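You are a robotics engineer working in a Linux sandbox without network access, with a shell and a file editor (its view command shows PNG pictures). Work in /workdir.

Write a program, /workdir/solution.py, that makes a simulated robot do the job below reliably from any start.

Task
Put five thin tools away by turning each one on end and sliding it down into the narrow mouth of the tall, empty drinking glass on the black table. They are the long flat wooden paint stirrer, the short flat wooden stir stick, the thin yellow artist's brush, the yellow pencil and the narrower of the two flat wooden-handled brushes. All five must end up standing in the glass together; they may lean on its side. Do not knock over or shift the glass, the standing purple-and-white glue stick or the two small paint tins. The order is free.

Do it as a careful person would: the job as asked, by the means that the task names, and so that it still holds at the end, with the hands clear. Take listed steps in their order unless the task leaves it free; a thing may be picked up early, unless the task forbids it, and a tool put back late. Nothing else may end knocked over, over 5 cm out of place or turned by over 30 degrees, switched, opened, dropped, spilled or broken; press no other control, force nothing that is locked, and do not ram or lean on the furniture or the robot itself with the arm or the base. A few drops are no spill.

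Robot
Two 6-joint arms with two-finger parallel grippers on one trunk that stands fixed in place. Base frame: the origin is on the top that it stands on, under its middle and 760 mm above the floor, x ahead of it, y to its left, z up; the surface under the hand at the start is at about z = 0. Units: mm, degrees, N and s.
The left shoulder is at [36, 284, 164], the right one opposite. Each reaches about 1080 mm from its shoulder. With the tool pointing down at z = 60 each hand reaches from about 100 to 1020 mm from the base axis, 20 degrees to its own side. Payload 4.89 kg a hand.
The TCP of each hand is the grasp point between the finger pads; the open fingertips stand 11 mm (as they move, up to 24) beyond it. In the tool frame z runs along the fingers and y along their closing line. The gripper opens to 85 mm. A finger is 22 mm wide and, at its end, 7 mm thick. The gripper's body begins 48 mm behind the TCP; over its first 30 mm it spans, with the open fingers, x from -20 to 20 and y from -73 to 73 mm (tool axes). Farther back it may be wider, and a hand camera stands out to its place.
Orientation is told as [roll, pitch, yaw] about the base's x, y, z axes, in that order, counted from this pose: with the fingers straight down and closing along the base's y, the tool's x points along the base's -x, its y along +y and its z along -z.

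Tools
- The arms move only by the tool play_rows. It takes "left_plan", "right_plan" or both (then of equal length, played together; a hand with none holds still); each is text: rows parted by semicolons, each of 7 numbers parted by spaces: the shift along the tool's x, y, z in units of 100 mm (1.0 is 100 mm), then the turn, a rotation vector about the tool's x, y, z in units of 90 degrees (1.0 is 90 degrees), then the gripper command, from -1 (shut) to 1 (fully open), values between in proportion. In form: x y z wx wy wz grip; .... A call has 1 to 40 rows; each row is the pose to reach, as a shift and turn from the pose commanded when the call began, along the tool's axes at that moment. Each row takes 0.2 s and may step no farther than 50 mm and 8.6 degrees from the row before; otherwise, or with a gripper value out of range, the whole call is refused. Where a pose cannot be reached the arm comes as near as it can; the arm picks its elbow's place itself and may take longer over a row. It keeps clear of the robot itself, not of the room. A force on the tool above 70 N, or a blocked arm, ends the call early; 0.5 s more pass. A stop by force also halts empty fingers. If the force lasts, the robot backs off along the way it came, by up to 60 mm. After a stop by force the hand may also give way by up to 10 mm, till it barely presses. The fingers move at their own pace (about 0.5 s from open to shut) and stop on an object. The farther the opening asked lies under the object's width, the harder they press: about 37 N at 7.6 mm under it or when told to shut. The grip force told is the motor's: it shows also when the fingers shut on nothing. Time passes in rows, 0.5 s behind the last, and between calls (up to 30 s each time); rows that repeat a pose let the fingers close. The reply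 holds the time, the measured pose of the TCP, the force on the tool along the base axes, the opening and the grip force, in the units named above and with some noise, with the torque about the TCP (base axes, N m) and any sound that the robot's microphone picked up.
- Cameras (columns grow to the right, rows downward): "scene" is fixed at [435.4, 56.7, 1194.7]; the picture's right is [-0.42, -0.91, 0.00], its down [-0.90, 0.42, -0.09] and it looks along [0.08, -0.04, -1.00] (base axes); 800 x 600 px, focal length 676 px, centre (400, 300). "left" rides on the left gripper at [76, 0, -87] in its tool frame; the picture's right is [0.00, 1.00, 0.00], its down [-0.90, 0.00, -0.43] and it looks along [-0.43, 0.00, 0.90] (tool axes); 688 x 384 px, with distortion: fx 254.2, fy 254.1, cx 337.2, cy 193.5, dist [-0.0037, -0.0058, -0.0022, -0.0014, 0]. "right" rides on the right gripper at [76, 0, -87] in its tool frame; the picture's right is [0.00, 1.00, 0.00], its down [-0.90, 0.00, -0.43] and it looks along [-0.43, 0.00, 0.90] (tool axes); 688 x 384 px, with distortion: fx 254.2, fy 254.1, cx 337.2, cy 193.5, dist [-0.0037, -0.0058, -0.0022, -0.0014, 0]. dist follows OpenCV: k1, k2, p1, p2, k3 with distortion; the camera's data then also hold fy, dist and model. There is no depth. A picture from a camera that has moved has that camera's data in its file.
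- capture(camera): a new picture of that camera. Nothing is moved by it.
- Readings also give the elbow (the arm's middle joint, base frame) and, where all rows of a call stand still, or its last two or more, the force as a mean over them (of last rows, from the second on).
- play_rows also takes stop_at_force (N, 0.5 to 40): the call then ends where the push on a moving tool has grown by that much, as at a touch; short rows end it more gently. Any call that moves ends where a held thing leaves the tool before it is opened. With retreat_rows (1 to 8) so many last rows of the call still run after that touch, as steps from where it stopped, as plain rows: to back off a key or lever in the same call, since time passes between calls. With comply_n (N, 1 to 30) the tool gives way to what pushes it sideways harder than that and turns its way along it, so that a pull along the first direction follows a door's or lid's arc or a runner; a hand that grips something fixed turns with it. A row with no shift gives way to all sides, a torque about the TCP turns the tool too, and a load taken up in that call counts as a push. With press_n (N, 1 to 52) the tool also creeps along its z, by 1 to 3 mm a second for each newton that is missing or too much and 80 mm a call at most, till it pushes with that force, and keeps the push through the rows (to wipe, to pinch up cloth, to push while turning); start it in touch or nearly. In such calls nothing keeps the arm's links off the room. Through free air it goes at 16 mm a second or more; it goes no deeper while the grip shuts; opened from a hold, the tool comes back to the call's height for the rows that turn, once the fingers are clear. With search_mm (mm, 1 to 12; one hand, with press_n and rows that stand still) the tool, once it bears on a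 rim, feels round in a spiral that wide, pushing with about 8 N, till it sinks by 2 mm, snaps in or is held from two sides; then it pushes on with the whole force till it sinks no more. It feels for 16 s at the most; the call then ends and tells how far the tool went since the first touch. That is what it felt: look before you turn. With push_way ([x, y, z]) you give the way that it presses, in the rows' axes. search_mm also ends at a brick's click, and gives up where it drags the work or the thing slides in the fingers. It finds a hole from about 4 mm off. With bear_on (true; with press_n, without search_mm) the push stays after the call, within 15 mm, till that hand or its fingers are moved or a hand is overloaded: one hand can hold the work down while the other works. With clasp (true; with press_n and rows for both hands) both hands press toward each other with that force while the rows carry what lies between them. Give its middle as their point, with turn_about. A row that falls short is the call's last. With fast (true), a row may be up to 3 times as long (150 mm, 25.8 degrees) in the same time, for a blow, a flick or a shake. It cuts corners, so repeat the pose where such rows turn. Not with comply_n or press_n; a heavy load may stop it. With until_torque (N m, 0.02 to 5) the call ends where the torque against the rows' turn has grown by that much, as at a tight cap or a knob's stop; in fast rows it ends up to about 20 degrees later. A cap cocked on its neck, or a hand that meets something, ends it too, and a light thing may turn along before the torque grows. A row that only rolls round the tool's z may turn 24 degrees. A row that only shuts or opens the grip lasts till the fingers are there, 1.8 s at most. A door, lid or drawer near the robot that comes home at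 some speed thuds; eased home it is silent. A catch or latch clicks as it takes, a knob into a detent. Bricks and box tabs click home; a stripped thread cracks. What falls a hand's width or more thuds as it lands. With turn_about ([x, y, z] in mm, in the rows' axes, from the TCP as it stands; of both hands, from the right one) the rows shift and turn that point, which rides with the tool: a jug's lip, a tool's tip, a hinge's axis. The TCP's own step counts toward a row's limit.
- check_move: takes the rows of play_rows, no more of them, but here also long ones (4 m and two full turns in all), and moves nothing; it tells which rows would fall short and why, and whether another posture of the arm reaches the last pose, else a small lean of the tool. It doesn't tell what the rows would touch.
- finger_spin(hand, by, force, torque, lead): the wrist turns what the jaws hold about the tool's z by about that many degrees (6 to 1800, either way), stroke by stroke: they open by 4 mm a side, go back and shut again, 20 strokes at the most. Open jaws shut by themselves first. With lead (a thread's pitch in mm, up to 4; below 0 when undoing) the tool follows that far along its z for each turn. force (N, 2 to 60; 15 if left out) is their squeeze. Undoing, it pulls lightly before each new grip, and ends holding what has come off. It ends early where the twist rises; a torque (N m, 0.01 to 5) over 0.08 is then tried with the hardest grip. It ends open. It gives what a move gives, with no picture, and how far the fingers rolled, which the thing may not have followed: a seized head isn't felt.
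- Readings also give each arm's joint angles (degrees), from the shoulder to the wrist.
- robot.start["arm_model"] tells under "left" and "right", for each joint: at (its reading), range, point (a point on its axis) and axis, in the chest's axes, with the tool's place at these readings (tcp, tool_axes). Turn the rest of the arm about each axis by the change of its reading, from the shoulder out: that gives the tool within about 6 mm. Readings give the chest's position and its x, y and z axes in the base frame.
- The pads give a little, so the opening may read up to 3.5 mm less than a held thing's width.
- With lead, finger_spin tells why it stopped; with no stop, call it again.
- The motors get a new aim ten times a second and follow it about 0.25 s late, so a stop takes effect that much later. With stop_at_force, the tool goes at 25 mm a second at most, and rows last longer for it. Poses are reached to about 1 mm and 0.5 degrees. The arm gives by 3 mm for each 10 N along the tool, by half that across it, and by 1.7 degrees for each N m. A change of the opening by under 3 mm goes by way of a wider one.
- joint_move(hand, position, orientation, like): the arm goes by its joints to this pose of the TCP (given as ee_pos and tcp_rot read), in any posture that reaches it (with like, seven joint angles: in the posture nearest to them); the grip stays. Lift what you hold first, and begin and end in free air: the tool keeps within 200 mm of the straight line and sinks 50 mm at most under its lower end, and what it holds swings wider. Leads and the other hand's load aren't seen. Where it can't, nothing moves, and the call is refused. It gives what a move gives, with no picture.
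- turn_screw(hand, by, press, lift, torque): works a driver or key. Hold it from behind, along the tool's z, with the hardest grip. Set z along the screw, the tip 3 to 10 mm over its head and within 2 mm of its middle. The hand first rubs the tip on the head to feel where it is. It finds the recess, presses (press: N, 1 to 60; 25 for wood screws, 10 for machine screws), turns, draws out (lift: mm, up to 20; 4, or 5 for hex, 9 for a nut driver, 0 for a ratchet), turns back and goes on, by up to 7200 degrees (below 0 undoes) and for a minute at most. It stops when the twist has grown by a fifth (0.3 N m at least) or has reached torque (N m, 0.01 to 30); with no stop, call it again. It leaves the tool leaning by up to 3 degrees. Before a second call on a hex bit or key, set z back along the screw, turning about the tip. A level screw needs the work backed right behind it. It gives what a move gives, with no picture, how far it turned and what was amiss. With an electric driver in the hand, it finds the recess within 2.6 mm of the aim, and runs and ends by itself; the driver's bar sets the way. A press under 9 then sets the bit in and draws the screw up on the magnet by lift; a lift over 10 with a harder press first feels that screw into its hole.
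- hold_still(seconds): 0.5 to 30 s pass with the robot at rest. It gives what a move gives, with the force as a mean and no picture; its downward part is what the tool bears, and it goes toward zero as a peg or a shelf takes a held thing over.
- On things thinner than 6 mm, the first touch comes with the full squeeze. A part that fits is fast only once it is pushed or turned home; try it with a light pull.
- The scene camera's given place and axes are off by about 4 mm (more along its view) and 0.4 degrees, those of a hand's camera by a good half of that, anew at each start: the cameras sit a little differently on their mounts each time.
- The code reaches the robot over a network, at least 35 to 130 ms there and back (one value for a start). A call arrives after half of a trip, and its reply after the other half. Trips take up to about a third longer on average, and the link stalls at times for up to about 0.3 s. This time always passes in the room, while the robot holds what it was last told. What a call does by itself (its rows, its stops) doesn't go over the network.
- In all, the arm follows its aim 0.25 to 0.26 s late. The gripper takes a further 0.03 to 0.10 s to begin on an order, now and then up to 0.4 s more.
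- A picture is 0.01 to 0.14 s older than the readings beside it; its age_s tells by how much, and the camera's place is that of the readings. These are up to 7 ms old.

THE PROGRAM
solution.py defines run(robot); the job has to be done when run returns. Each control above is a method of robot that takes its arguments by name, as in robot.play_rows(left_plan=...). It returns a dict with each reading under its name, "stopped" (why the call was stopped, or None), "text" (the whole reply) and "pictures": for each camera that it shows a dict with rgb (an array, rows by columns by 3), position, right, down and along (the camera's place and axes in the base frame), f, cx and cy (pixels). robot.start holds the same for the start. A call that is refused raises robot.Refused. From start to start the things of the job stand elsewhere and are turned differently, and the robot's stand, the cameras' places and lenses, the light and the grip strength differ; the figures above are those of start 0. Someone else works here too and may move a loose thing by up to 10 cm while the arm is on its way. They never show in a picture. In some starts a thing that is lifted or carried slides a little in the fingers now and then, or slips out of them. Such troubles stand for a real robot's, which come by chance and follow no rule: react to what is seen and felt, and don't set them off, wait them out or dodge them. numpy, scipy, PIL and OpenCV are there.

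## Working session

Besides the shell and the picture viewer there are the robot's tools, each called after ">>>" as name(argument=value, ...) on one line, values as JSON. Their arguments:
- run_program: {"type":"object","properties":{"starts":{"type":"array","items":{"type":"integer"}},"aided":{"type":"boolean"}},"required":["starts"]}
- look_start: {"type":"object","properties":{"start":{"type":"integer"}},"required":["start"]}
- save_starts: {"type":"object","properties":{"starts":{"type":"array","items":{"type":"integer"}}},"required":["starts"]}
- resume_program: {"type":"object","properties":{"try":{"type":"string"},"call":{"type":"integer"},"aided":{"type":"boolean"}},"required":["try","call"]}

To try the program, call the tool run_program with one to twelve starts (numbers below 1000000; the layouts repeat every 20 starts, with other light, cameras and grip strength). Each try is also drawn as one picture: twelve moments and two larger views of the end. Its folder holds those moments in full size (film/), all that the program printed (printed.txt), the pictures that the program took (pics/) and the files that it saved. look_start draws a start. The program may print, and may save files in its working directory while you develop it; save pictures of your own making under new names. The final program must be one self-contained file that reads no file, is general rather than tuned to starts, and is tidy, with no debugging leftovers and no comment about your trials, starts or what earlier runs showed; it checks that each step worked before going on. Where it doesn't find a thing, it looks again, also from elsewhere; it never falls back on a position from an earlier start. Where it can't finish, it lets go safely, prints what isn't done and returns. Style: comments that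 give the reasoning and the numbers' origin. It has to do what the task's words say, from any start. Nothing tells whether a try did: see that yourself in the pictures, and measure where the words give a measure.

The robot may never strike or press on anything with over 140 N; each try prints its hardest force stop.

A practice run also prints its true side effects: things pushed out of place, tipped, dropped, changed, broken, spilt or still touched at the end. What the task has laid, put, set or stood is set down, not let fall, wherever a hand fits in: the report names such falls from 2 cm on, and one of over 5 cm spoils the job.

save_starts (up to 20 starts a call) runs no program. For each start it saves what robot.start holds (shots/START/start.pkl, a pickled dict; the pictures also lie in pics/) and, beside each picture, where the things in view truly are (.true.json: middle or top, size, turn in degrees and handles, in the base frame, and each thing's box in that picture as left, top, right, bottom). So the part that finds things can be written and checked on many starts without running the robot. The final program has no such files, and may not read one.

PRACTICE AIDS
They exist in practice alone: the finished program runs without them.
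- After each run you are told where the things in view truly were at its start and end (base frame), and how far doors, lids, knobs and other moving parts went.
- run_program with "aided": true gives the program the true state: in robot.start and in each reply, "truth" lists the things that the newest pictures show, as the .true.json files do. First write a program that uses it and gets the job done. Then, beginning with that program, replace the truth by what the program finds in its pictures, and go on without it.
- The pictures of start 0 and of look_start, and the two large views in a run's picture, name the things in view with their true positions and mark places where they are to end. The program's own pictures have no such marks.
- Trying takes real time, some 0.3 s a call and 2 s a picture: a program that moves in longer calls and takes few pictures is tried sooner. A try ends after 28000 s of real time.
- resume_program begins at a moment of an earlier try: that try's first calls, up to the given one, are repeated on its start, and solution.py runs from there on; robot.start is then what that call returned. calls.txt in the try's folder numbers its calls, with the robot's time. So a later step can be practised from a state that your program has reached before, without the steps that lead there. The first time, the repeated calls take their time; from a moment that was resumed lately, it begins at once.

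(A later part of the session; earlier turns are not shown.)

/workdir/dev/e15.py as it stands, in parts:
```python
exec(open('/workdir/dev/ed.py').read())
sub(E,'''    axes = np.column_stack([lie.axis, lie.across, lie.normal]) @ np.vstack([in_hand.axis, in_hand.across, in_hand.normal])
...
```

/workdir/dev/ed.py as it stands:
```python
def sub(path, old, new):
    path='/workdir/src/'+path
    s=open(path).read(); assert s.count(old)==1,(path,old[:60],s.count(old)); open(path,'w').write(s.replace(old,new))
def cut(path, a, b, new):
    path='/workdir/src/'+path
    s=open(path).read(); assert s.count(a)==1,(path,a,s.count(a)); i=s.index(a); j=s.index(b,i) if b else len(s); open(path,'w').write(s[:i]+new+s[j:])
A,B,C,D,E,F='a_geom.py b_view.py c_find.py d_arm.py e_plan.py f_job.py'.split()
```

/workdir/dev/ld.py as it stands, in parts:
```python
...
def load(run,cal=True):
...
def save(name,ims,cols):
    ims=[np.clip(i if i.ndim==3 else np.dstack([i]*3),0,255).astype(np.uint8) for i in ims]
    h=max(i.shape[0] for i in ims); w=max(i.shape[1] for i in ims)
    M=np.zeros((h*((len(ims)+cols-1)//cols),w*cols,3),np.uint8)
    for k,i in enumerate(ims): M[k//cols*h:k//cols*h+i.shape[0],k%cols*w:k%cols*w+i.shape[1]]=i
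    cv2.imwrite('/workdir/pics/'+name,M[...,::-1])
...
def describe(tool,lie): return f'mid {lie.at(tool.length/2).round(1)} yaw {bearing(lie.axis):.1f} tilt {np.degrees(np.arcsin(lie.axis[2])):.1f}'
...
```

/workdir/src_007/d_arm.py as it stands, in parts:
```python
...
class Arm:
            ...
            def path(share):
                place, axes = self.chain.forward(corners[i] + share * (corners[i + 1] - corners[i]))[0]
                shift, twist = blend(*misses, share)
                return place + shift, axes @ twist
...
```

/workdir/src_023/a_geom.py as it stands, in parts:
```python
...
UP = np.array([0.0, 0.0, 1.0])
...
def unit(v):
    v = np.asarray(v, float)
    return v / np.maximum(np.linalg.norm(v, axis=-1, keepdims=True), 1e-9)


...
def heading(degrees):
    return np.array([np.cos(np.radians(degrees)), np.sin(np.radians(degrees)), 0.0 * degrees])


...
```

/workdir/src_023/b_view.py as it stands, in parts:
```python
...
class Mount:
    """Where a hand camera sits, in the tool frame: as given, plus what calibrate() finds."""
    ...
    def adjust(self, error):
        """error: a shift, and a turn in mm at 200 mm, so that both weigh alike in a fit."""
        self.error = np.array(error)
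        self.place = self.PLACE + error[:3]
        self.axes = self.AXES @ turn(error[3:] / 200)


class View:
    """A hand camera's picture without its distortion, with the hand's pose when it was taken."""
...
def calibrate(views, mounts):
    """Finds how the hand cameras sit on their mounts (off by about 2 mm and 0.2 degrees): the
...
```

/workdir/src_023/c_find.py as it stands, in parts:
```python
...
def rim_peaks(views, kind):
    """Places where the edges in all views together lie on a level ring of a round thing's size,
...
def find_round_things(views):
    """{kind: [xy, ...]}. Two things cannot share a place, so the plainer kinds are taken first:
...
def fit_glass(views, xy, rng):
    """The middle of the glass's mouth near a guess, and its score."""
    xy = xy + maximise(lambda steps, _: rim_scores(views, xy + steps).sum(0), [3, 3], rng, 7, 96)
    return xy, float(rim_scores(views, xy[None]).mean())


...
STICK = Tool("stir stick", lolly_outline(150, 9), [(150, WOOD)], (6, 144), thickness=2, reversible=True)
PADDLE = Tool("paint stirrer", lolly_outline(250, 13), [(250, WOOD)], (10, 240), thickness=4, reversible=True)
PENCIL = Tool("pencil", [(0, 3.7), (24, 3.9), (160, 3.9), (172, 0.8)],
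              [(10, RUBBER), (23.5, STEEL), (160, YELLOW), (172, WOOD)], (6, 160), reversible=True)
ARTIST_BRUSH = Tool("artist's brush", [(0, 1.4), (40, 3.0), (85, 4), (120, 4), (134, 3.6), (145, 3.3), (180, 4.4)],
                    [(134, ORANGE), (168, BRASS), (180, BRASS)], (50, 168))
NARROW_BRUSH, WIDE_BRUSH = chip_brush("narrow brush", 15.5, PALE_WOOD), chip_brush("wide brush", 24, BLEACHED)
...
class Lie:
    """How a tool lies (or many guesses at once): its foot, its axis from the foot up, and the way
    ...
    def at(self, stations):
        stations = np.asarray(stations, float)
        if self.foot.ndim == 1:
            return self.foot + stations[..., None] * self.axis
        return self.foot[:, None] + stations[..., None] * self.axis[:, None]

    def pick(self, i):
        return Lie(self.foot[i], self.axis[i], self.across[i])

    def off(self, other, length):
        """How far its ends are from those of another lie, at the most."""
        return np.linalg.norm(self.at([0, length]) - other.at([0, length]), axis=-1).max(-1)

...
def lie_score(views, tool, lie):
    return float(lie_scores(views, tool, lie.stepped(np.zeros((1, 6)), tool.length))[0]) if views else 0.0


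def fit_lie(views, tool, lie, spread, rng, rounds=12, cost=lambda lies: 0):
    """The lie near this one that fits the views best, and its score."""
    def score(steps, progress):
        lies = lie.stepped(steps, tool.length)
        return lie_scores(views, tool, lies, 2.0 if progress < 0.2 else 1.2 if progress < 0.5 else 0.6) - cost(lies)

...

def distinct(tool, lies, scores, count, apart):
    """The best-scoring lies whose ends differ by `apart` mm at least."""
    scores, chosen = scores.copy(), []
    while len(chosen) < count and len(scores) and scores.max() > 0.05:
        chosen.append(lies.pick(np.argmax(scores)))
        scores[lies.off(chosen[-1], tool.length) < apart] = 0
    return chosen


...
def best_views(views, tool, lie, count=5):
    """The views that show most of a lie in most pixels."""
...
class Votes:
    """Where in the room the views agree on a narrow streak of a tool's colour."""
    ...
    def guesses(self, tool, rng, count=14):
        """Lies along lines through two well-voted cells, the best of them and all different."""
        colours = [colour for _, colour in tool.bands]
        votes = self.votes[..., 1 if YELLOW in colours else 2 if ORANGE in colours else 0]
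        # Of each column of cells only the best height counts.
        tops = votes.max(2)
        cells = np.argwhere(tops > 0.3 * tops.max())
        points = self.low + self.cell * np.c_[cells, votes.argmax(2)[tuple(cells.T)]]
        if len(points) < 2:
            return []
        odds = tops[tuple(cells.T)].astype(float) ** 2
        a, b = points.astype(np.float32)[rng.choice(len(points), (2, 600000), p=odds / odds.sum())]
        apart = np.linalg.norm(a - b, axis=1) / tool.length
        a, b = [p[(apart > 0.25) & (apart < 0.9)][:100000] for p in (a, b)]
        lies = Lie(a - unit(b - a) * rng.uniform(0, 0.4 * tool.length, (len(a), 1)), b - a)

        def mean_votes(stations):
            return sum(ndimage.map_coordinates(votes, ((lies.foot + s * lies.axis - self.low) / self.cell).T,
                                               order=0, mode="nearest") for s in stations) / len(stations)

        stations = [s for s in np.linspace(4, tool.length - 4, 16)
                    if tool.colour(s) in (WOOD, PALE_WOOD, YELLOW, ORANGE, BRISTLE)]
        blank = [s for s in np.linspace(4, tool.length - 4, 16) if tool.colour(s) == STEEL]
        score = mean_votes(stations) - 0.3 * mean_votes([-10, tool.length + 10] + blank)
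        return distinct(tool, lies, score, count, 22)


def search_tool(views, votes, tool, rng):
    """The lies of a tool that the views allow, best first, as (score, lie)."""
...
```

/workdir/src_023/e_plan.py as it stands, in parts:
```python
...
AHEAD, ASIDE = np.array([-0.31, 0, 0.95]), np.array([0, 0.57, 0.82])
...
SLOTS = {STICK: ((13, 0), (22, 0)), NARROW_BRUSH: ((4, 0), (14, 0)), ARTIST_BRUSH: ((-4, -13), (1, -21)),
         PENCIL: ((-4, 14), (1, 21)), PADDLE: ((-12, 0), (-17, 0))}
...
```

View /workdir/pics/b.png

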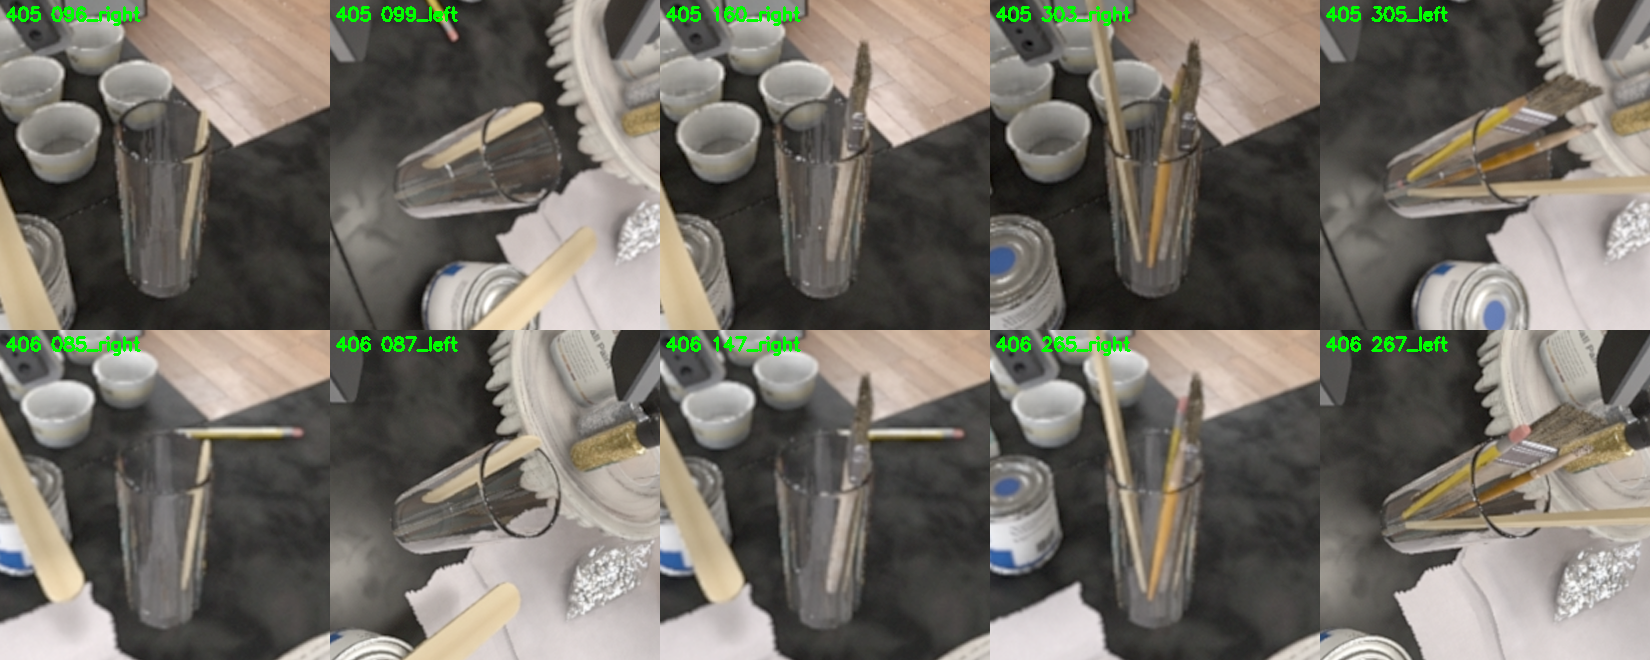

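```bash
cd /workdir && cat > dev/clean.py <<'E'
exec(open('/workdir/dev/ld.py').read())
import json,os
def campose(c):
    A=np.column_stack([c['right'],c['down'],c['along']])@Mount.AXES.T
    u,_,vt=np.linalg.svd(A); A=u@vt
    return np.array(c['position'])-A@Mount.PLACE,A
def cload(run,lo=1,hi=9999,M=None):
    """views of a clean run (opening taken as 85)"""
    M=M or {'left':Mount(),'right':Mount()}; V=[]
    for f in sorted(glob.glob(f'/workdir/runs/{run}/pics/[0-9]*.png'),key=lambda f:int(f.split('/')[-1].split('_')[0])):
        n,h=f.split('/')[-1][:-4].split('_')
        if h=='scene' or not lo<=int(n)<=hi: continue
        c=json.load(open(f[:-3]+'json')); c['rgb']=cv2.imread(f)[...,::-1].copy()
        v=View(c,campose(c),85,M[h]); v.n=int(n); v.hand=h; V.append(v)
    return V,M
def csurvey(run):
    V,M=cload(run,1,45); V=V[:13]; p=f'/workdir/cache/{run}.npy'
    if os.path.exists(p):
        for m,e in zip(M.values(),np.load(p)): m.adjust(e)
    else:
        calibrate(V,list(M.values())); np.save(p,[m.error for m in M.values()])
    return V,M
OFF={0:(0,0),1:(0,0),2:(-50,0),3:(0,-50),4:(0,0),5:(-50,50),6:(0,-50),7:(0,0),8:(-50,0),9:(0,0),10:(0,0),11:(0,0),12:(0,-50),13:(0,0),14:(-50,0),15:(0,-50),16:(0,0),17:(0,-50),18:(0,-50),19:(0,0)}
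def true_mid(run,tool):
    o=np.r_[OFF[int(run.split('start')[-1])%20],0]
    return o+{NARROW_BRUSH:(382,-188,46),ARTIST_BRUSH:(375,-164,42),STICK:(830,50,73),PADDLE:(500,230,74)}[tool]
E
cat > dev/nb1.py <<'E'
exec(open('/workdir/dev/clean.py').read())
for run in sys.argv[1:]:
    V,M=csurvey(run); votes=Votes(V); rng=np.random.default_rng(0); tool=NARROW_BRUSH; mid=true_mid(run,tool)
    for k in range(3):
        g=votes.guesses(tool,rng)
        d=[round(float(np.linalg.norm(l.at(97)-mid))) for l in g]
        f=search_tool(V,votes,tool,rng)
        print(run,'guess d',d,'| fits',[(round(s,2),round(float(np.linalg.norm(l.at(97)-mid)))) for s,l in f])
    ax=heading(-6)*np.cos(np.radians(24))+UP*np.sin(np.radians(24)); lie=Lie(mid-97*ax,ax); near=best_views(V,tool,lie)
    l,s=fit_lie(near,tool,lie,[3,1.5,2,1.5,2,0],rng); w=fit_lie(near,WIDE_BRUSH,l,[2,1,1,2,1,10],rng,rounds=9)[1]
    print('  true fit',round(s,2),describe(tool,l),'wide',round(w,2),[(v.n,round(lie_score([v],tool,l),2)) for v in near])
    save(run[-3:]+'.png',[v.rgb for v in near[:4]],2)
E
(python3 dev/nb1.py 024_start410 > /tmp/a.txt 2>&1 & python3 dev/nb1.py 024_start412 > /tmp/b.txt 2>&1; wait); cat /tmp/a.txt /tmp/b.txt
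```

```text
024_start410 guess d [7, 419, 410, 411, 450, 411, 452, 420, 7, 410, 458, 406, 448, 454] | fits [(0.45, 1), (0.21, 408), (0.21, 404), (0.2, 408)]
024_start410 guess d [417, 458, 402, 410, 414, 406, 420, 403, 464, 412, 10, 462, 432, 462] | fits [(0.45, 1), (0.45, 1), (0.21, 408), (0.2, 405)]
024_start410 guess d [414, 409, 410, 411, 414, 454, 424, 408, 461, 450, 462, 457, 438, 440] | fits [(0.45, 1), (0.21, 404), (0.2, 408), (0.2, 408)]
  true fit 0.46 mid [ 381.6 -188.8   45. ] yaw -5.7 tilt 25.0 wide 0.34 [(15, 0.44), (4, 0.42), (38, 0.47), (12, 0.46), (7, 0.48)]
024_start412 guess d [463, 408, 415, 441, 423, 452, 453, 411, 410, 453, 407, 421, 9, 432] | fits [(0.44, 0), (0.18, 405), (0.18, 407), (0.16, 460)]
024_start412 guess d [413, 408, 406, 8, 410, 442, 454, 422, 456, 443, 454, 453, 474, 494] | fits [(0.44, 0), (0.18, 405), (0.18, 408), (0.18, 405)]
024_start412 guess d [416, 2, 464, 409, 451, 411, 455, 409, 465, 424, 408, 412, 392, 452] | fits [(0.44, 0), (0.19, 405), (0.18, 407), (0.18, 408)]
  true fit 0.44 mid [ 382.4 -238.    46. ] yaw -5.7 tilt 26.2 wide 0.31 [(4, 0.4), (7, 0.46), (38, 0.45), (12, 0.46), (15, 0.29)]
```

```bash
cd /workdir && python3 - <<'E'
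exec(open('/workdir/dev/ed.py').read())
sub(C,'''def distinct(tool, lies, scores, count, apart):
    """The best-scoring lies whose ends differ by `apart` mm at least."""
    scores, chosen = scores.copy(), []
    while len(chosen) < count and len(scores) and scores.max() > 0.05:
        chosen.append(lies.pick(np.argmax(scores)))
        scores[lies.off(chosen[-1], tool.length) < apart] = 0
    return chosen
''','''def distinct(tool, lies, scores, count, apart, crowding=1.0):
    """The best-scoring lies whose ends differ by `apart` mm at least. Each one chosen leaves those
    within half a tool's length of it `crowding` times their score."""
    scores, chosen, middles = scores.copy(), [], lies.at([tool.length / 2])[:, 0]
    while len(chosen) < count and len(scores) and scores.max() > 0.05:
        best = np.argmax(scores)
        chosen.append(lies.pick(best))
        scores[np.linalg.norm(middles - middles[best], axis=1) < tool.length / 2] *= crowding
        scores[lies.off(chosen[-1], tool.length) < apart] = 0
    return chosen
''')
sub(C,'''        return distinct(tool, lies, score, count, 22)
''','''        # The paint stirrer is so plain to see that it would draw all guesses for any wooden tool.
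        return distinct(tool, lies, score, count, 22, crowding=0.8)
''')
E
cat > dev/nb2.py <<'E'
exec(open('/workdir/dev/clean.py').read())
PEN={0:(683,106),1:(707,258),2:(875,117),3:(764,187),4:(722,205),5:(783,171),6:(748,216),7:(758,252),8:(661,154),9:(753,190),10:(931,103),11:(666,230),12:(733,153),13:(822,230),14:(602,266),15:(785,232),16:(793,174),17:(741,110),18:(688,55),19:(909,123)}
d0=distinct
for run in sys.argv[1:]:
    V,M=csurvey(run); votes=Votes(V); out=[]
    for tool in SLOTS:
        mid=np.r_[PEN[int(run.split('start')[-1])%20],4] if tool is PENCIL else true_mid(run,tool)
        res={}
        for c in (1.0,0.8):
            distinct=lambda t,l,s,n,a,crowding=1.0: d0(t,l,s,n,a,c if crowding<1 else 1)
            for seed in (0,1):
                rng=np.random.default_rng(seed); f=search_tool(V,votes,tool,rng)
                ok=[s for s,l in f if np.linalg.norm(l.at(tool.length/2)-mid)<9]; bad=[s for s,l in f if np.linalg.norm(l.at(tool.length/2)-mid)>=9]
                res.setdefault(c,[]).append((max(ok,default=0),max(bad,default=0)))
        out.append((tool.name,res))
    pickle.dump(out,open(f'/workdir/cache/nb2_{run}.pkl','wb'))
E
R=($(ls runs | grep -E '^02[0-4]_|^016_')); echo ${#R[@]}
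export OMP_NUM_THREADS=1 OPENBLAS_NUM_THREADS=1
(nohup python3 dev/nb2.py ${R[@]:0:19} > /tmp/a.txt 2>&1 & nohup python3 dev/nb2.py ${R[@]:19} > /tmp/b.txt 2>&1; wait); cat /tmp/a.txt /tmp/b.txt; echo done
```

```text
38
Still running in the background as job /tmp/bash_jobs.1000/99a61a438bf2 (pid 5389).
```

```bash
cd /workdir && cat /tmp/a.txt /tmp/b.txt; cat > dev/nb3.py <<'E'
import glob,pickle,numpy as np
T={}
for f in sorted(glob.glob('/workdir/cache/nb2_*.pkl')):
    for name,res in pickle.load(open(f,'rb')):
        for c,v in res.items():
            for ok,bad in v: T.setdefault((name,c),[]).append((ok,bad,f[-7:-4]))
for k,v in T.items():
    ok=np.array([a for a,_,_ in v]); bad=np.array([b for _,b,_ in v])
    print(k,len(v),'missed',[(r,round(a,2)) for a,_,r in v if a<=0.32],'ok min/med',ok[ok>0.32].min().round(2),np.median(ok).round(2),'bad max',bad.max().round(2),'bad>ok',[(r,round(b,2)) for a,b,r in v if b>a and b>0.32])
E
python3 dev/nb3.py
```

```text
('stir stick', 1.0) 76 missed [] ok min/med 0.64 0.68 bad max 0 bad>ok []
('stir stick', 0.8) 76 missed [] ok min/med 0.64 0.68 bad max 0.41 bad>ok []
('narrow brush', 1.0) 76 missed [('205', 0), ('317', 0), ('326', 0), ('326', 0)] ok min/med 0.4 0.43 bad max 0.28 bad>ok []
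('narrow brush', 0.8) 76 missed [] ok min/med 0.4 0.43 bad max 0.3 bad>ok []
("artist's brush", 1.0) 76 missed [] ok min/med 0.47 0.55 bad max 0 bad>ok []
("artist's brush", 0.8) 76 missed [] ok min/med 0.47 0.55 bad max 0.44 bad>ok []
('pencil', 1.0) 76 missed [] ok min/med 0.53 0.61 bad max 0 bad>ok []
('pencil', 0.8) 76 missed [] ok min/med 0.53 0.61 bad max 0.57 bad>ok []
('paint stirrer', 1.0) 76 missed [] ok min/med 0.57 0.63 bad max 0 bad>ok []
('paint stirrer', 0.8) 76 missed [] ok min/med 0.57 0.62 bad max 0.38 bad>ok []
```

```bash
cd /workdir && python3 - <<'E'
import glob,pickle,numpy as np,cv2,json
for f in sorted(glob.glob('/workdir/cache/nb2_*.pkl')):
    for name,res in pickle.load(open(f,'rb')):
        best=max(a for v in res.values() for a,_ in v)
        for c,v in res.items():
            for a,b in v:
                if 0.3<a<best-0.03: print(f[-7:-4],name,c,round(a,2),round(best,2))
ims=[]
for r,N in (('024_start410',('231_left','236_left','239_left','261_left')),('024_start418',('216_left','220_left','223_left','239_left'))):
    for n in N:
        im=cv2.imread(f'runs/{r}/pics/{n}.png')[:,140:540].copy(); cv2.putText(im,r[-3:]+' '+n,(5,20),0,0.7,(0,255,0),2); ims.append(im)
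cv2.imwrite('pics/a.png',np.vstack([np.hstack(ims[:4]),np.hstack(ims[4:])]))
E
```

```text
205 pencil 1.0 0.53 0.57
205 pencil 0.8 0.53 0.57
325 pencil 1.0 0.53 0.56
405 pencil 0.8 0.53 0.58
```

View /workdir/pics/a.png

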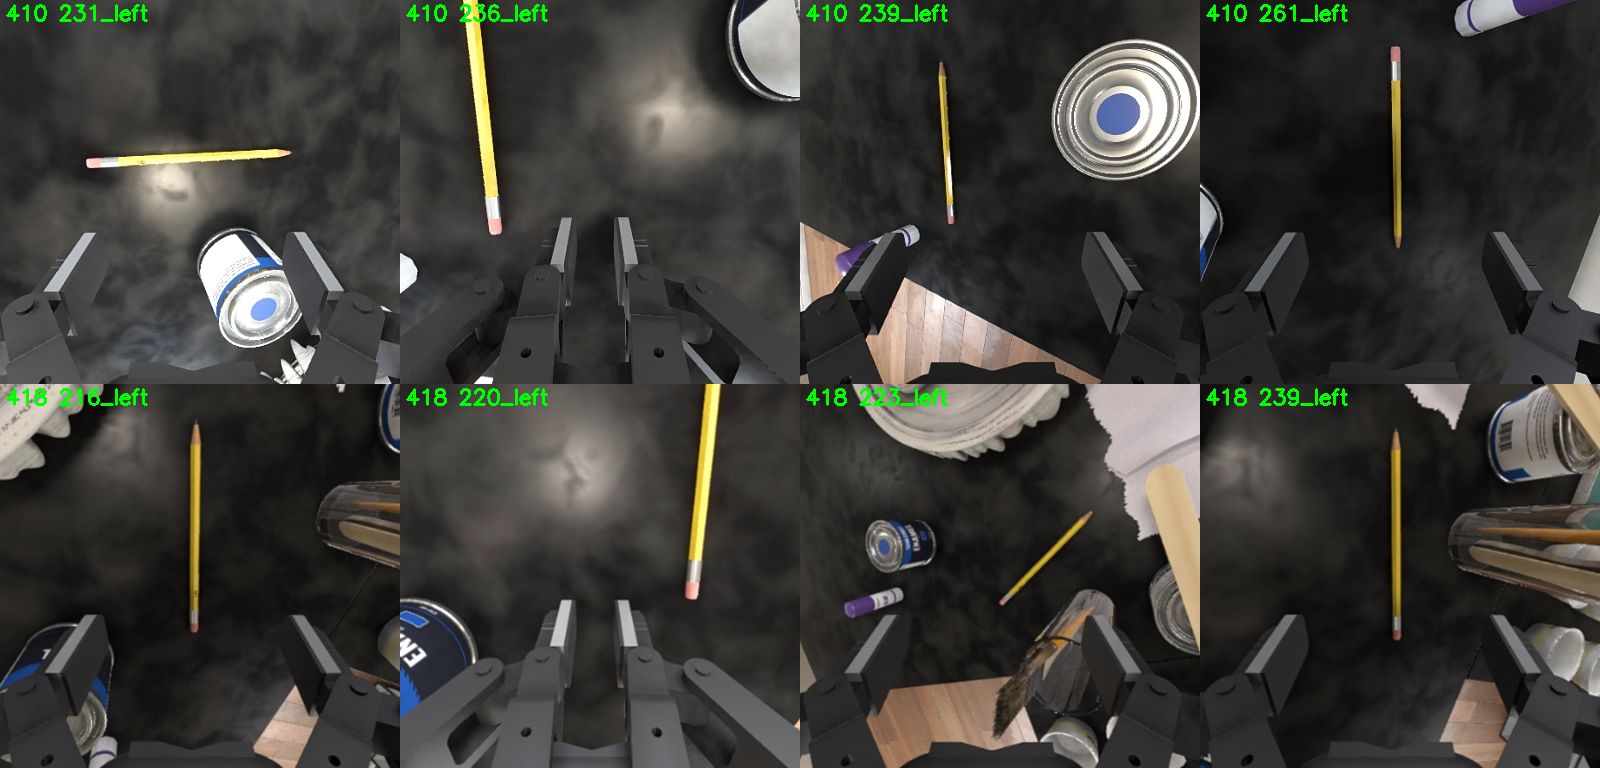

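```bash
cd /workdir && cat > dev/marg.py <<'E'
exec(open('/workdir/dev/clean.py').read())
GL={0:(580,120),1:(583,87),2:(530,120),3:(600,174),4:(580,120),5:(563,265),6:(580,70),7:(613,192),8:(561,231),9:(614,234),10:(591,214),11:(580,120),12:(596,106),13:(613,76),14:(559,118),15:(581,56),16:(585,113),17:(580,70),18:(605,178),19:(602,80)}
for run in sys.argv[1:]:
    V,M=csurvey(run); g=np.array(GL[int(run.split('start')[-1])%20],float); rng=np.random.default_rng(0)
    F=find_round_things(V); pk={k:rim_peaks(V,k) for k in ('glass','glue','tin')}
    sc=lambda k:[round(next(s for s,xy in pk[k] if np.allclose(xy,p)),2) for p in F[k]]
    rank=[i for i,xy in enumerate(F['glass']) if np.linalg.norm(xy-g)<8]
    W,_=cload(run,36,9999,M); W=[v for v in W if v.n>V[-1].n]
    xy,s=fit_glass(W[:3],g,rng)
    chk=[]
    for v in W:
        if v.hand=='right':
            d=(np.r_[g,150]-v.eye); c=unit(d)@v.hand_pose[1]
            if c@ASIDE>0.995 and np.linalg.norm(d)<400:
                p,t=fit_glass([v],xy,rng); chk.append(f'{t:.2f}/{np.linalg.norm(p-xy):.0f}')
    print(run[-3:],{k[:3]:len(v) for k,v in F.items()},'glass',rank,sc('glass')[:2],'glue',sc('glue'),'tin',sc('tin'),f'close {s:.2f} err {np.linalg.norm(xy-g):.1f}',' '.join(chk),flush=True)
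E
R=($(ls runs | grep -E '^02[0-4]_|^016_'))
export OMP_NUM_THREADS=1 OPENBLAS_NUM_THREADS=1
(python3 dev/marg.py ${R[@]:0:19} > /tmp/a.txt 2>&1 & python3 dev/marg.py ${R[@]:19} > /tmp/b.txt 2>&1; wait); cat /tmp/a.txt /tmp/b.txt | tr -d "'" | sed 's/{sta: 1, cup: \([0-9]\), tin: 2, glu: 1, gla: /{c\1 g/'
python3 - <<'E'
import cv2,json,numpy as np
rows=[]
for r,x,y,N in (('024_start410',591,214,('083_right','086_left','186_right','346_right','348_left')),('024_start412',596,106,('083_right','085_left','235_right','341_right','343_left'))):
    ims=[]
    for n in N:
        f=f'/workdir/runs/{r}/pics/{n}.png'; c=json.load(open(f[:-3]+'json')); im=cv2.imread(f)
        d=np.array([x,y,115.])-c['position']; z=d@c['along']; u=c['cx']+c['f']*(d@c['right'])/z; v=c['cy']+c['f']*(d@c['down'])/z
        s=260/(c['f']*230/z); im=cv2.warpAffine(im,np.array([[s,0,130-s*u],[0,s,130-s*v]]),(260,260),flags=cv2.INTER_CUBIC)
        im=(255*(im/255)**0.7).astype(np.uint8)[::-1,::-1].copy(); cv2.putText(im,r[9:]+' '+n,(5,20),0,0.6,(0,255,0),2); ims.append(im)
    rows.append(np.hstack(ims))
cv2.imwrite('/workdir/pics/a.png',np.vstack(rows))
E
```

```text
200 {c5 g5} glass [1] [0.41, 0.4] glue [0.4] tin [0.35, 0.33] close 0.26 err 0.6 0.45/3 0.47/3 0.42/3 0.41/3 0.38/3
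202 {c5 g3} glass [0] [0.4, 0.23] glue [0.42] tin [0.36, 0.32] close 0.42 err 0.9 0.40/2 0.44/2 0.46/2 0.38/2 0.40/2
205 {c4 g3} glass [0] [0.37, 0.25] glue [0.5] tin [0.32, 0.31] close 0.46 err 2.9 0.40/2 0.47/1 0.45/2 0.41/2 0.42/2
206 {c5 g3} glass [0] [0.42, 0.35] glue [0.56] tin [0.34, 0.33] close 0.51 err 1.4 0.33/2 0.44/2 0.40/2 0.37/2 0.40/2
209 {c5 g5} glass [2] [0.44, 0.38] glue [0.51] tin [0.33, 0.33] close 0.10 err 3.3 0.34/4 0.34/3 0.34/4 0.36/4 0.35/4
210 {c5 g5} glass [0] [0.42, 0.41] glue [0.4] tin [0.34, 0.33] close 0.49 err 2.4 0.47/3 0.48/3 0.43/3 0.40/3 0.44/3
301 {c5 g5} glass [1] [0.44, 0.43] glue [0.49] tin [0.32, 0.31] close 0.07 err 3.3 0.39/4 0.45/3 0.43/3 0.41/4 0.46/4
303 {c5 g3} glass [0] [0.43, 0.38] glue [0.51] tin [0.32, 0.31] close 0.38 err 2.1 0.30/3 0.23/1 0.34/2 0.30/2 0.28/3
304 {c5 g5} glass [0] [0.42, 0.39] glue [0.42] tin [0.36, 0.34] close 0.40 err 2.3 0.34/3 0.42/3 0.34/3 0.31/3 0.28/2
307 {c5 g5} glass [1] [0.42, 0.4] glue [0.53] tin [0.36, 0.33] close 0.16 err 4.2 0.38/6 0.37/6 0.49/7 0.40/6 0.41/6
308 {c5 g3} glass [0] [0.32, 0.23] glue [0.45] tin [0.37, 0.31] close 0.36 err 1.3 0.35/4 0.39/4 0.42/4 0.36/3 0.34/3
311 {c5 g5} glass [0] [0.43, 0.41] glue [0.48] tin [0.36, 0.34] close 0.54 err 0.7 0.37/1 0.39/1 0.49/1 0.42/3 0.40/2
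312 {c5 g4} glass [0] [0.44, 0.36] glue [0.52] tin [0.34, 0.34] close 0.45 err 0.4 0.40/4 0.46/3 0.42/4 0.38/4 0.40/1
313 {c5 g5} glass [1] [0.4, 0.4] glue [0.53] tin [0.37, 0.33] close 0.16 err 2.3 0.41/2 0.50/3 0.42/4 0.44/3 0.39/4
314 {c5 g3} glass [0] [0.38, 0.26] glue [0.45] tin [0.36, 0.31] close 0.39 err 1.6 0.23/5 0.35/2 0.32/3 0.38/2 0.31/1
315 {c5 g3} glass [1] [0.39, 0.38] glue [0.31] tin [0.34, 0.32] close 0.38 err 1.2 0.40/3 0.43/2 0.46/2 0.36/3 0.40/3
316 {c5 g4} glass [1] [0.45, 0.39] glue [0.38] tin [0.34, 0.33] close 0.25 err 1.7 0.36/2 0.40/2 0.38/2 0.34/2 0.32/1
317 {c5 g3} glass [0] [0.41, 0.35] glue [0.5] tin [0.35, 0.32] close 0.43 err 1.5 0.42/1 0.46/1 0.40/2 0.38/2 0.35/1
318 {c5 g3} glass [0] [0.4, 0.37] glue [0.58] tin [0.31, 0.31] close 0.47 err 1.2 0.42/2 0.46/2 0.52/2 0.49/2 0.50/2
319 {c5 g4} glass [0] [0.41, 0.37] glue [0.57] tin [0.35, 0.33] close 0.55 err 1.3 0.35/2 0.54/2 0.46/2 0.43/3 0.46/2
320 {c5 g5} glass [1] [0.43, 0.41] glue [0.43] tin [0.34, 0.33] close 0.24 err 3.3 0.34/3 0.40/3 0.36/3 0.39/3 0.33/2
322 {c5 g3} glass [0] [0.43, 0.23] glue [0.53] tin [0.37, 0.33] close 0.44 err 0.2 0.45/2 0.47/2 0.44/2 0.37/2 0.35/2
325 {c4 g3} glass [0] [0.34, 0.28] glue [0.51] tin [0.34, 0.32] close 0.39 err 2.8 0.41/2 0.49/1 0.46/1 0.45/2 0.44/2
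326 {c5 g3} glass [0] [0.4, 0.37] glue [0.56] tin [0.34, 0.32] close 0.44 err 0.5 0.34/2 0.34/1 0.37/1 0.35/1 0.35/2
329 {c5 g5} glass [2] [0.39, 0.36] glue [0.48] tin [0.37, 0.34] close 0.16 err 2.7 0.39/3 0.43/3 0.42/3 0.42/2 0.33/2
330 {c5 g5} glass [1] [0.43, 0.39] glue [0.39] tin [0.36, 0.33] close 0.07 err 4.3 0.34/0 0.50/0 0.43/1 0.37/1 0.41/4
400 {c5 g4} glass [0] [0.43, 0.38] glue [0.4] tin [0.37, 0.34] close 0.42 err 1.3 0.38/2 0.45/2 0.45/1 0.38/2 0.40/1
401 {c5 g4} glass [0] [0.44, 0.41] glue [0.49] tin [0.35, 0.34] close 0.14 err 2.5 0.39/4 0.44/3 0.44/3 0.44/4 0.38/3
402 {c5 g3} glass [0] [0.42, 0.24] glue [0.49] tin [0.37, 0.32] close 0.44 err 1.3 0.47/2 0.49/1 0.44/1 0.37/1 0.36/1
403 {c5 g3} glass [0] [0.45, 0.39] glue [0.59] tin [0.33, 0.31] close 0.37 err 1.6 0.33/2 0.42/1 0.41/1 0.39/1 0.37/2
405 {c4 g3} glass [0] [0.34, 0.27] glue [0.43] tin [0.34, 0.32] close 0.14 err 3.8 0.47/1 0.52/2 0.45/1 0.40/0 0.38/1
408 {c5 g3} glass [0] [0.36, 0.23] glue [0.44] tin [0.35, 0.3] close 0.36 err 0.8 0.39/1 0.46/2 0.42/1 0.37/1 0.34/1
406 {c5 g3} glass [0] [0.4, 0.36] glue [0.56] tin [0.33, 0.33] close 0.36 err 2.0 0.45/2 0.52/2 0.44/2 0.40/2 0.37/2
410 {c5 g4} glass [0] [0.42, 0.38] glue [0.38] tin [0.36, 0.32] close 0.37 err 0.5 0.37/2 0.44/1 0.39/2 0.36/1 0.42/1
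412 {c5 g3} glass [0] [0.38, 0.35] glue [0.49] tin [0.33, 0.33] close 0.39 err 1.7 0.45/3 0.49/2 0.44/2 0.40/2 0.38/2
414 {c5 g3} glass [0] [0.41, 0.25] glue [0.47] tin [0.39, 0.32] close 0.40 err 1.3 0.29/2 0.40/2 0.04/5 0.41/3 0.40/2
418 {c5 g3} glass [0] [0.4, 0.38] glue [0.56] tin [0.32, 0.32] close 0.43 err 3.0 0.25/2 0.31/1 0.31/2 0.31/0 0.37/3
419 {c5 g5} glass [1] [0.42, 0.36] glue [0.62] tin [0.3, 0.28] close 0.11 err 4.2 0.34/6 0.41/5 0.41/5 0.35/6 0.35/6
```

View /workdir/pics/a.png

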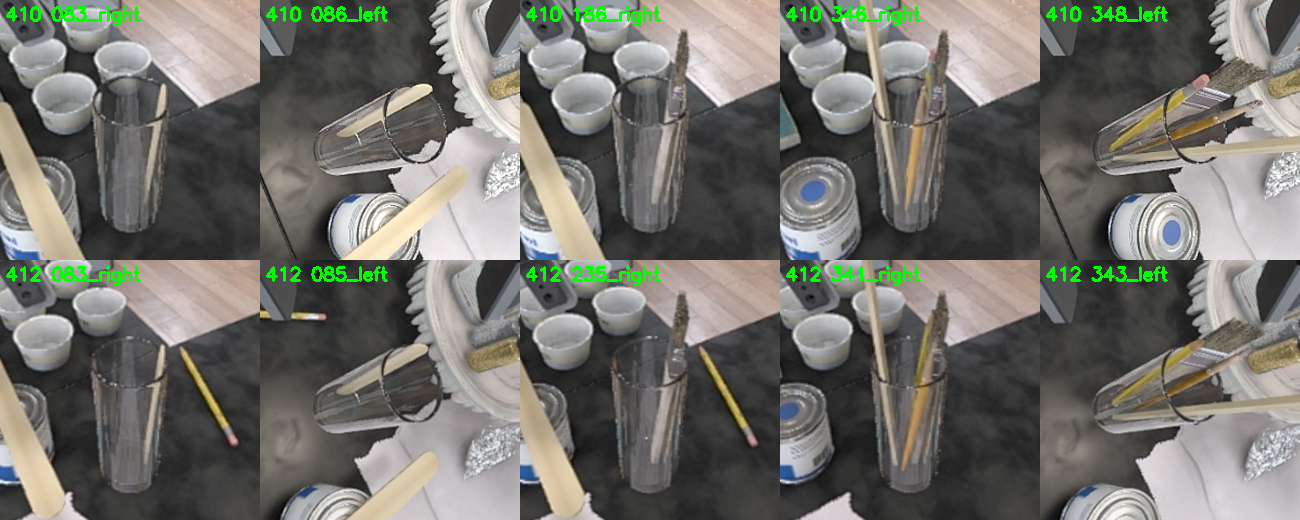

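```bash
cd /workdir && ls && wc -l solution.py && cmp solution.py final_023.py && diff -r src src_023 | head -80
```

```text
build.py
cache
dev
final_016.py
final_020.py
final_023.py
lg.sh
pics
runs
sec.sh
shots
solution.py
src
src_007
src_014
src_016
src_020
src_023
start0
tab.py
1828 solution.py
diff -r src/c_find.py src_023/c_find.py
249,252c249,251
< def distinct(tool, lies, scores, count, apart, crowding=1.0):
<     """The best-scoring lies whose ends differ by `apart` mm at least. Each one chosen leaves those
<     within half a tool's length of it `crowding` times their score."""
<     scores, chosen, middles = scores.copy(), [], lies.at([tool.length / 2])[:, 0]
---
> def distinct(tool, lies, scores, count, apart):
>     """The best-scoring lies whose ends differ by `apart` mm at least."""
>     scores, chosen = scores.copy(), []
254,256c253
<         best = np.argmax(scores)
<         chosen.append(lies.pick(best))
<         scores[np.linalg.norm(middles - middles[best], axis=1) < tool.length / 2] *= crowding
---
>         chosen.append(lies.pick(np.argmax(scores)))
381,382c378
<         # The paint stirrer is so plain to see that it would draw all guesses for any wooden tool.
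<         return distinct(tool, lies, score, count, 22, crowding=0.8)
---
>         return distinct(tool, lies, score, count, 22)
```

```bash
cd /workdir && grep -n "0.31" -B12 -A25 src/*.py | head -120; cat build.py; cat dev/ed.py
```

```text
src/e_plan.py-160-
src/e_plan.py-161-    end = arm.chain.inverse(goal)
src/e_plan.py-162-    swings = [] if end is None else product(places_over(arm.pose, arm.joints), places_over(goal, end))
src/e_plan.py-163-    for up, over in sorted(swings, key=lambda swing: sum(pose[0][2] for pose, _ in swing)):
src/e_plan.py-164-        count = int(np.abs(up[1] - over[1]).max() / np.radians(2)) + 2
src/e_plan.py-165-        if all(travel_gap(arm, joints, obstacles) > 20 for joints in np.linspace(up[1], over[1], count)):
src/e_plan.py-166-            return up, over
src/e_plan.py-167-    return None
src/e_plan.py-168-
src/e_plan.py-169-
src/e_plan.py-170-# Where a camera has what it looks at (tool frame): well above the fingers in its picture, or
src/e_plan.py-171-# 35 degrees to the side, which lets it look down on a thing without the hand being over it.
src/e_plan.py:172:AHEAD, ASIDE = np.array([-0.31, 0, 0.95]), np.array([0, 0.57, 0.82])
src/e_plan.py-173-
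src/e_plan.py-174-
src/e_plan.py-175-def looking_pose(room, arm, target, away, yaw, lift=0.0, roll=0.0, sight=AHEAD):
src/e_plan.py-176-    """A pose whose camera sees a point from `away` mm or as much farther, or turned as little, as
src/e_plan.py-177-    it takes to keep clear."""
src/e_plan.py-178-    obstacles = room.obstacles(arm)
src/e_plan.py-179-    for swerve, share in ((0, 1), (0, 0.5), (40, 1), (-40, 1), (90, 0.5), (-90, 0.5), (180, 0.5)):
src/e_plan.py-180-        axes = turn(heading(yaw + swerve) * np.radians(roll * share)) @ hand_axes(yaw + swerve, lift * share)
src/e_plan.py-181-        for more in (0, 40, 80, 140):
src/e_plan.py-182-            pose = target - axes @ (arm.mount.place + (away + more) * sight), axes
src/e_plan.py-183-            if min(pose_gaps(arm, pose, 85, obstacles)) > 25:
src/e_plan.py-184-                return pose
src/e_plan.py-185-    raise NoWay(f"the {arm.side} camera has no place to look from")
src/e_plan.py-186-
src/e_plan.py-187-
src/e_plan.py-188-# With a tool standing on the glass's floor, the fingers are 3 mm above the rim at this station.
src/e_plan.py-189-RIM_STATION = GLASS_HEIGHT - GLASS_FLOOR + 3
src/e_plan.py-190-# A tool that cannot be held that high is let go at most this far above the floor.
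src/e_plan.py-191-MOST_DROP = 17.0
src/e_plan.py-192-
src/e_plan.py-193-
src/e_plan.py-194-def fingertip_low(pose, opening):
src/e_plan.py-195-    """The height of the fingertips' lower corner."""
src/e_plan.py-196-    return pose[0][2] + fingertip(opening) * pose[1][2, 2] - 11 * abs(pose[1][2, 0])
src/e_plan.py-197-
--
src/f_job.py-342-        views = [self.watch(), hand.look()]
src/f_job.py-343-        if hand.holds_by_faces:
src/f_job.py-344-            raise Setback("it has turned over in the fingers")
src/f_job.py-345-        tool, in_hand = hand.held
src/f_job.py-346-        lie, score = find_in_fingers(views, tool, in_hand, hand.pose, self.rng)
src/f_job.py-347-        LOG('in hand', round(score, 2), [round(lie_score([v], tool, lie), 2) for v in views], ((lie.at([0, tool.length]) - in_hand.out_of(hand.pose).at([0, tool.length])) @ np.column_stack([lie.axis, lie.across, lie.normal])).ravel(), DESC(tool, lie))  #D
src/f_job.py-348-        if score < CONFIRMED:
src/f_job.py-349-            raise Setback("it is not seen in the fingers")
src/f_job.py-350-        hand.held = tool, lie.into(hand.pose)
src/f_job.py-351-
src/f_job.py-352-    def glass_has_stayed(self):
src/f_job.py-353-        """The right camera looks down on the rim, past the hand that waits over it. One such view
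src/f_job.py:354:        scores 0.31 and more, and places the glass within 5 mm."""
src/f_job.py-355-        glass = self.room.glass
src/f_job.py-356-        views = self.look_round(self.watcher, np.r_[glass, GLASS_HEIGHT], 230, [(APPROACH, 0, 0, ASIDE)])
src/f_job.py-357-        xy, score = fit_glass(views, glass, self.rng) if views else (glass, 0)
src/f_job.py-358-        LOG('glass check', round(score, 2), xy - glass, [np.linalg.norm(view.eye - np.r_[glass, GLASS_HEIGHT]).round() for view in views])  #D
src/f_job.py-359-        return score > 0.28 and np.linalg.norm(xy - glass) < 6
src/f_job.py-360-
src/f_job.py-361-    def follow_glass(self):
src/f_job.py-362-        """Finds the glass again, within the 10 cm that it may have been moved."""
src/f_job.py-363-        was = self.room.glass
src/f_job.py-364-        self.park(self.hand)
src/f_job.py-365-        views = self.look_round(self.watcher, np.r_[was, GLASS_HEIGHT], 300,
src/f_job.py-366-                                ((0, 10, 0), (0, -18, 25), (0, -18, -25), (60, -25, 0)))
src/f_job.py-367-        places = [xy for _, xy in rim_peaks(views, "glass") if np.linalg.norm(xy - was) < 130] if views else []
src/f_job.py-368-        if not self.find_glass(self.watcher, places + [was]):
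src/f_job.py-369-            raise Setback("the glass is not where it was")
src/f_job.py-370-        self.park(self.watcher)
src/f_job.py-371-
src/f_job.py-372-    def hover(self, slot):
src/f_job.py-373-        """Turns the held tool on end over the glass, its foot above all that stands in there."""
src/f_job.py-374-        lie, _ = plan_way_in(self.room, self.hand, slot, [], self.rng)
src/f_job.py-375-        rise = self.room.top - GLASS_FLOOR + 25
src/f_job.py-376-        self.travel(self.hand, shifted(carrying_pose(self.hand.held[1], lie), rise * lie.axis))
src/f_job.py-377-
src/f_job.py-378-    def stand_in_glass(self, slot):
src/f_job.py-379-        """Slides the held tool down to the glass's floor and lets go."""
import glob,sys,re
s=''.join(open(f).read() for f in sorted(glob.glob('/workdir/src/[a-f]_*.py')))
if len(sys.argv)>1 and sys.argv[1]=='final':
    s=''.join(l for l in s.splitlines(True) if not l.rstrip().endswith('#D'))
else:
    s+=open('/workdir/dev/foot.py').read()
    for extra in sys.argv[1:]: s+=open(extra).read()
compile(s,'solution.py','exec')
open('/workdir/solution.py','w').write(s); print(len(s.splitlines()),'lines')
def sub(path, old, new):
    path='/workdir/src/'+path
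    s=open(path).read(); assert s.count(old)==1,(path,old[:60],s.count(old)); open(path,'w').write(s.replace(old,new))
def cut(path, a, b, new):
    path='/workdir/src/'+path
    s=open(path).read(); assert s.count(a)==1,(path,a,s.count(a)); i=s.index(a); j=s.index(b,i) if b else len(s); open(path,'w').write(s[:i]+new+s[j:])
A,B,C,D,E,F='a_geom.py b_view.py c_find.py d_arm.py e_plan.py f_job.py'.split()
```

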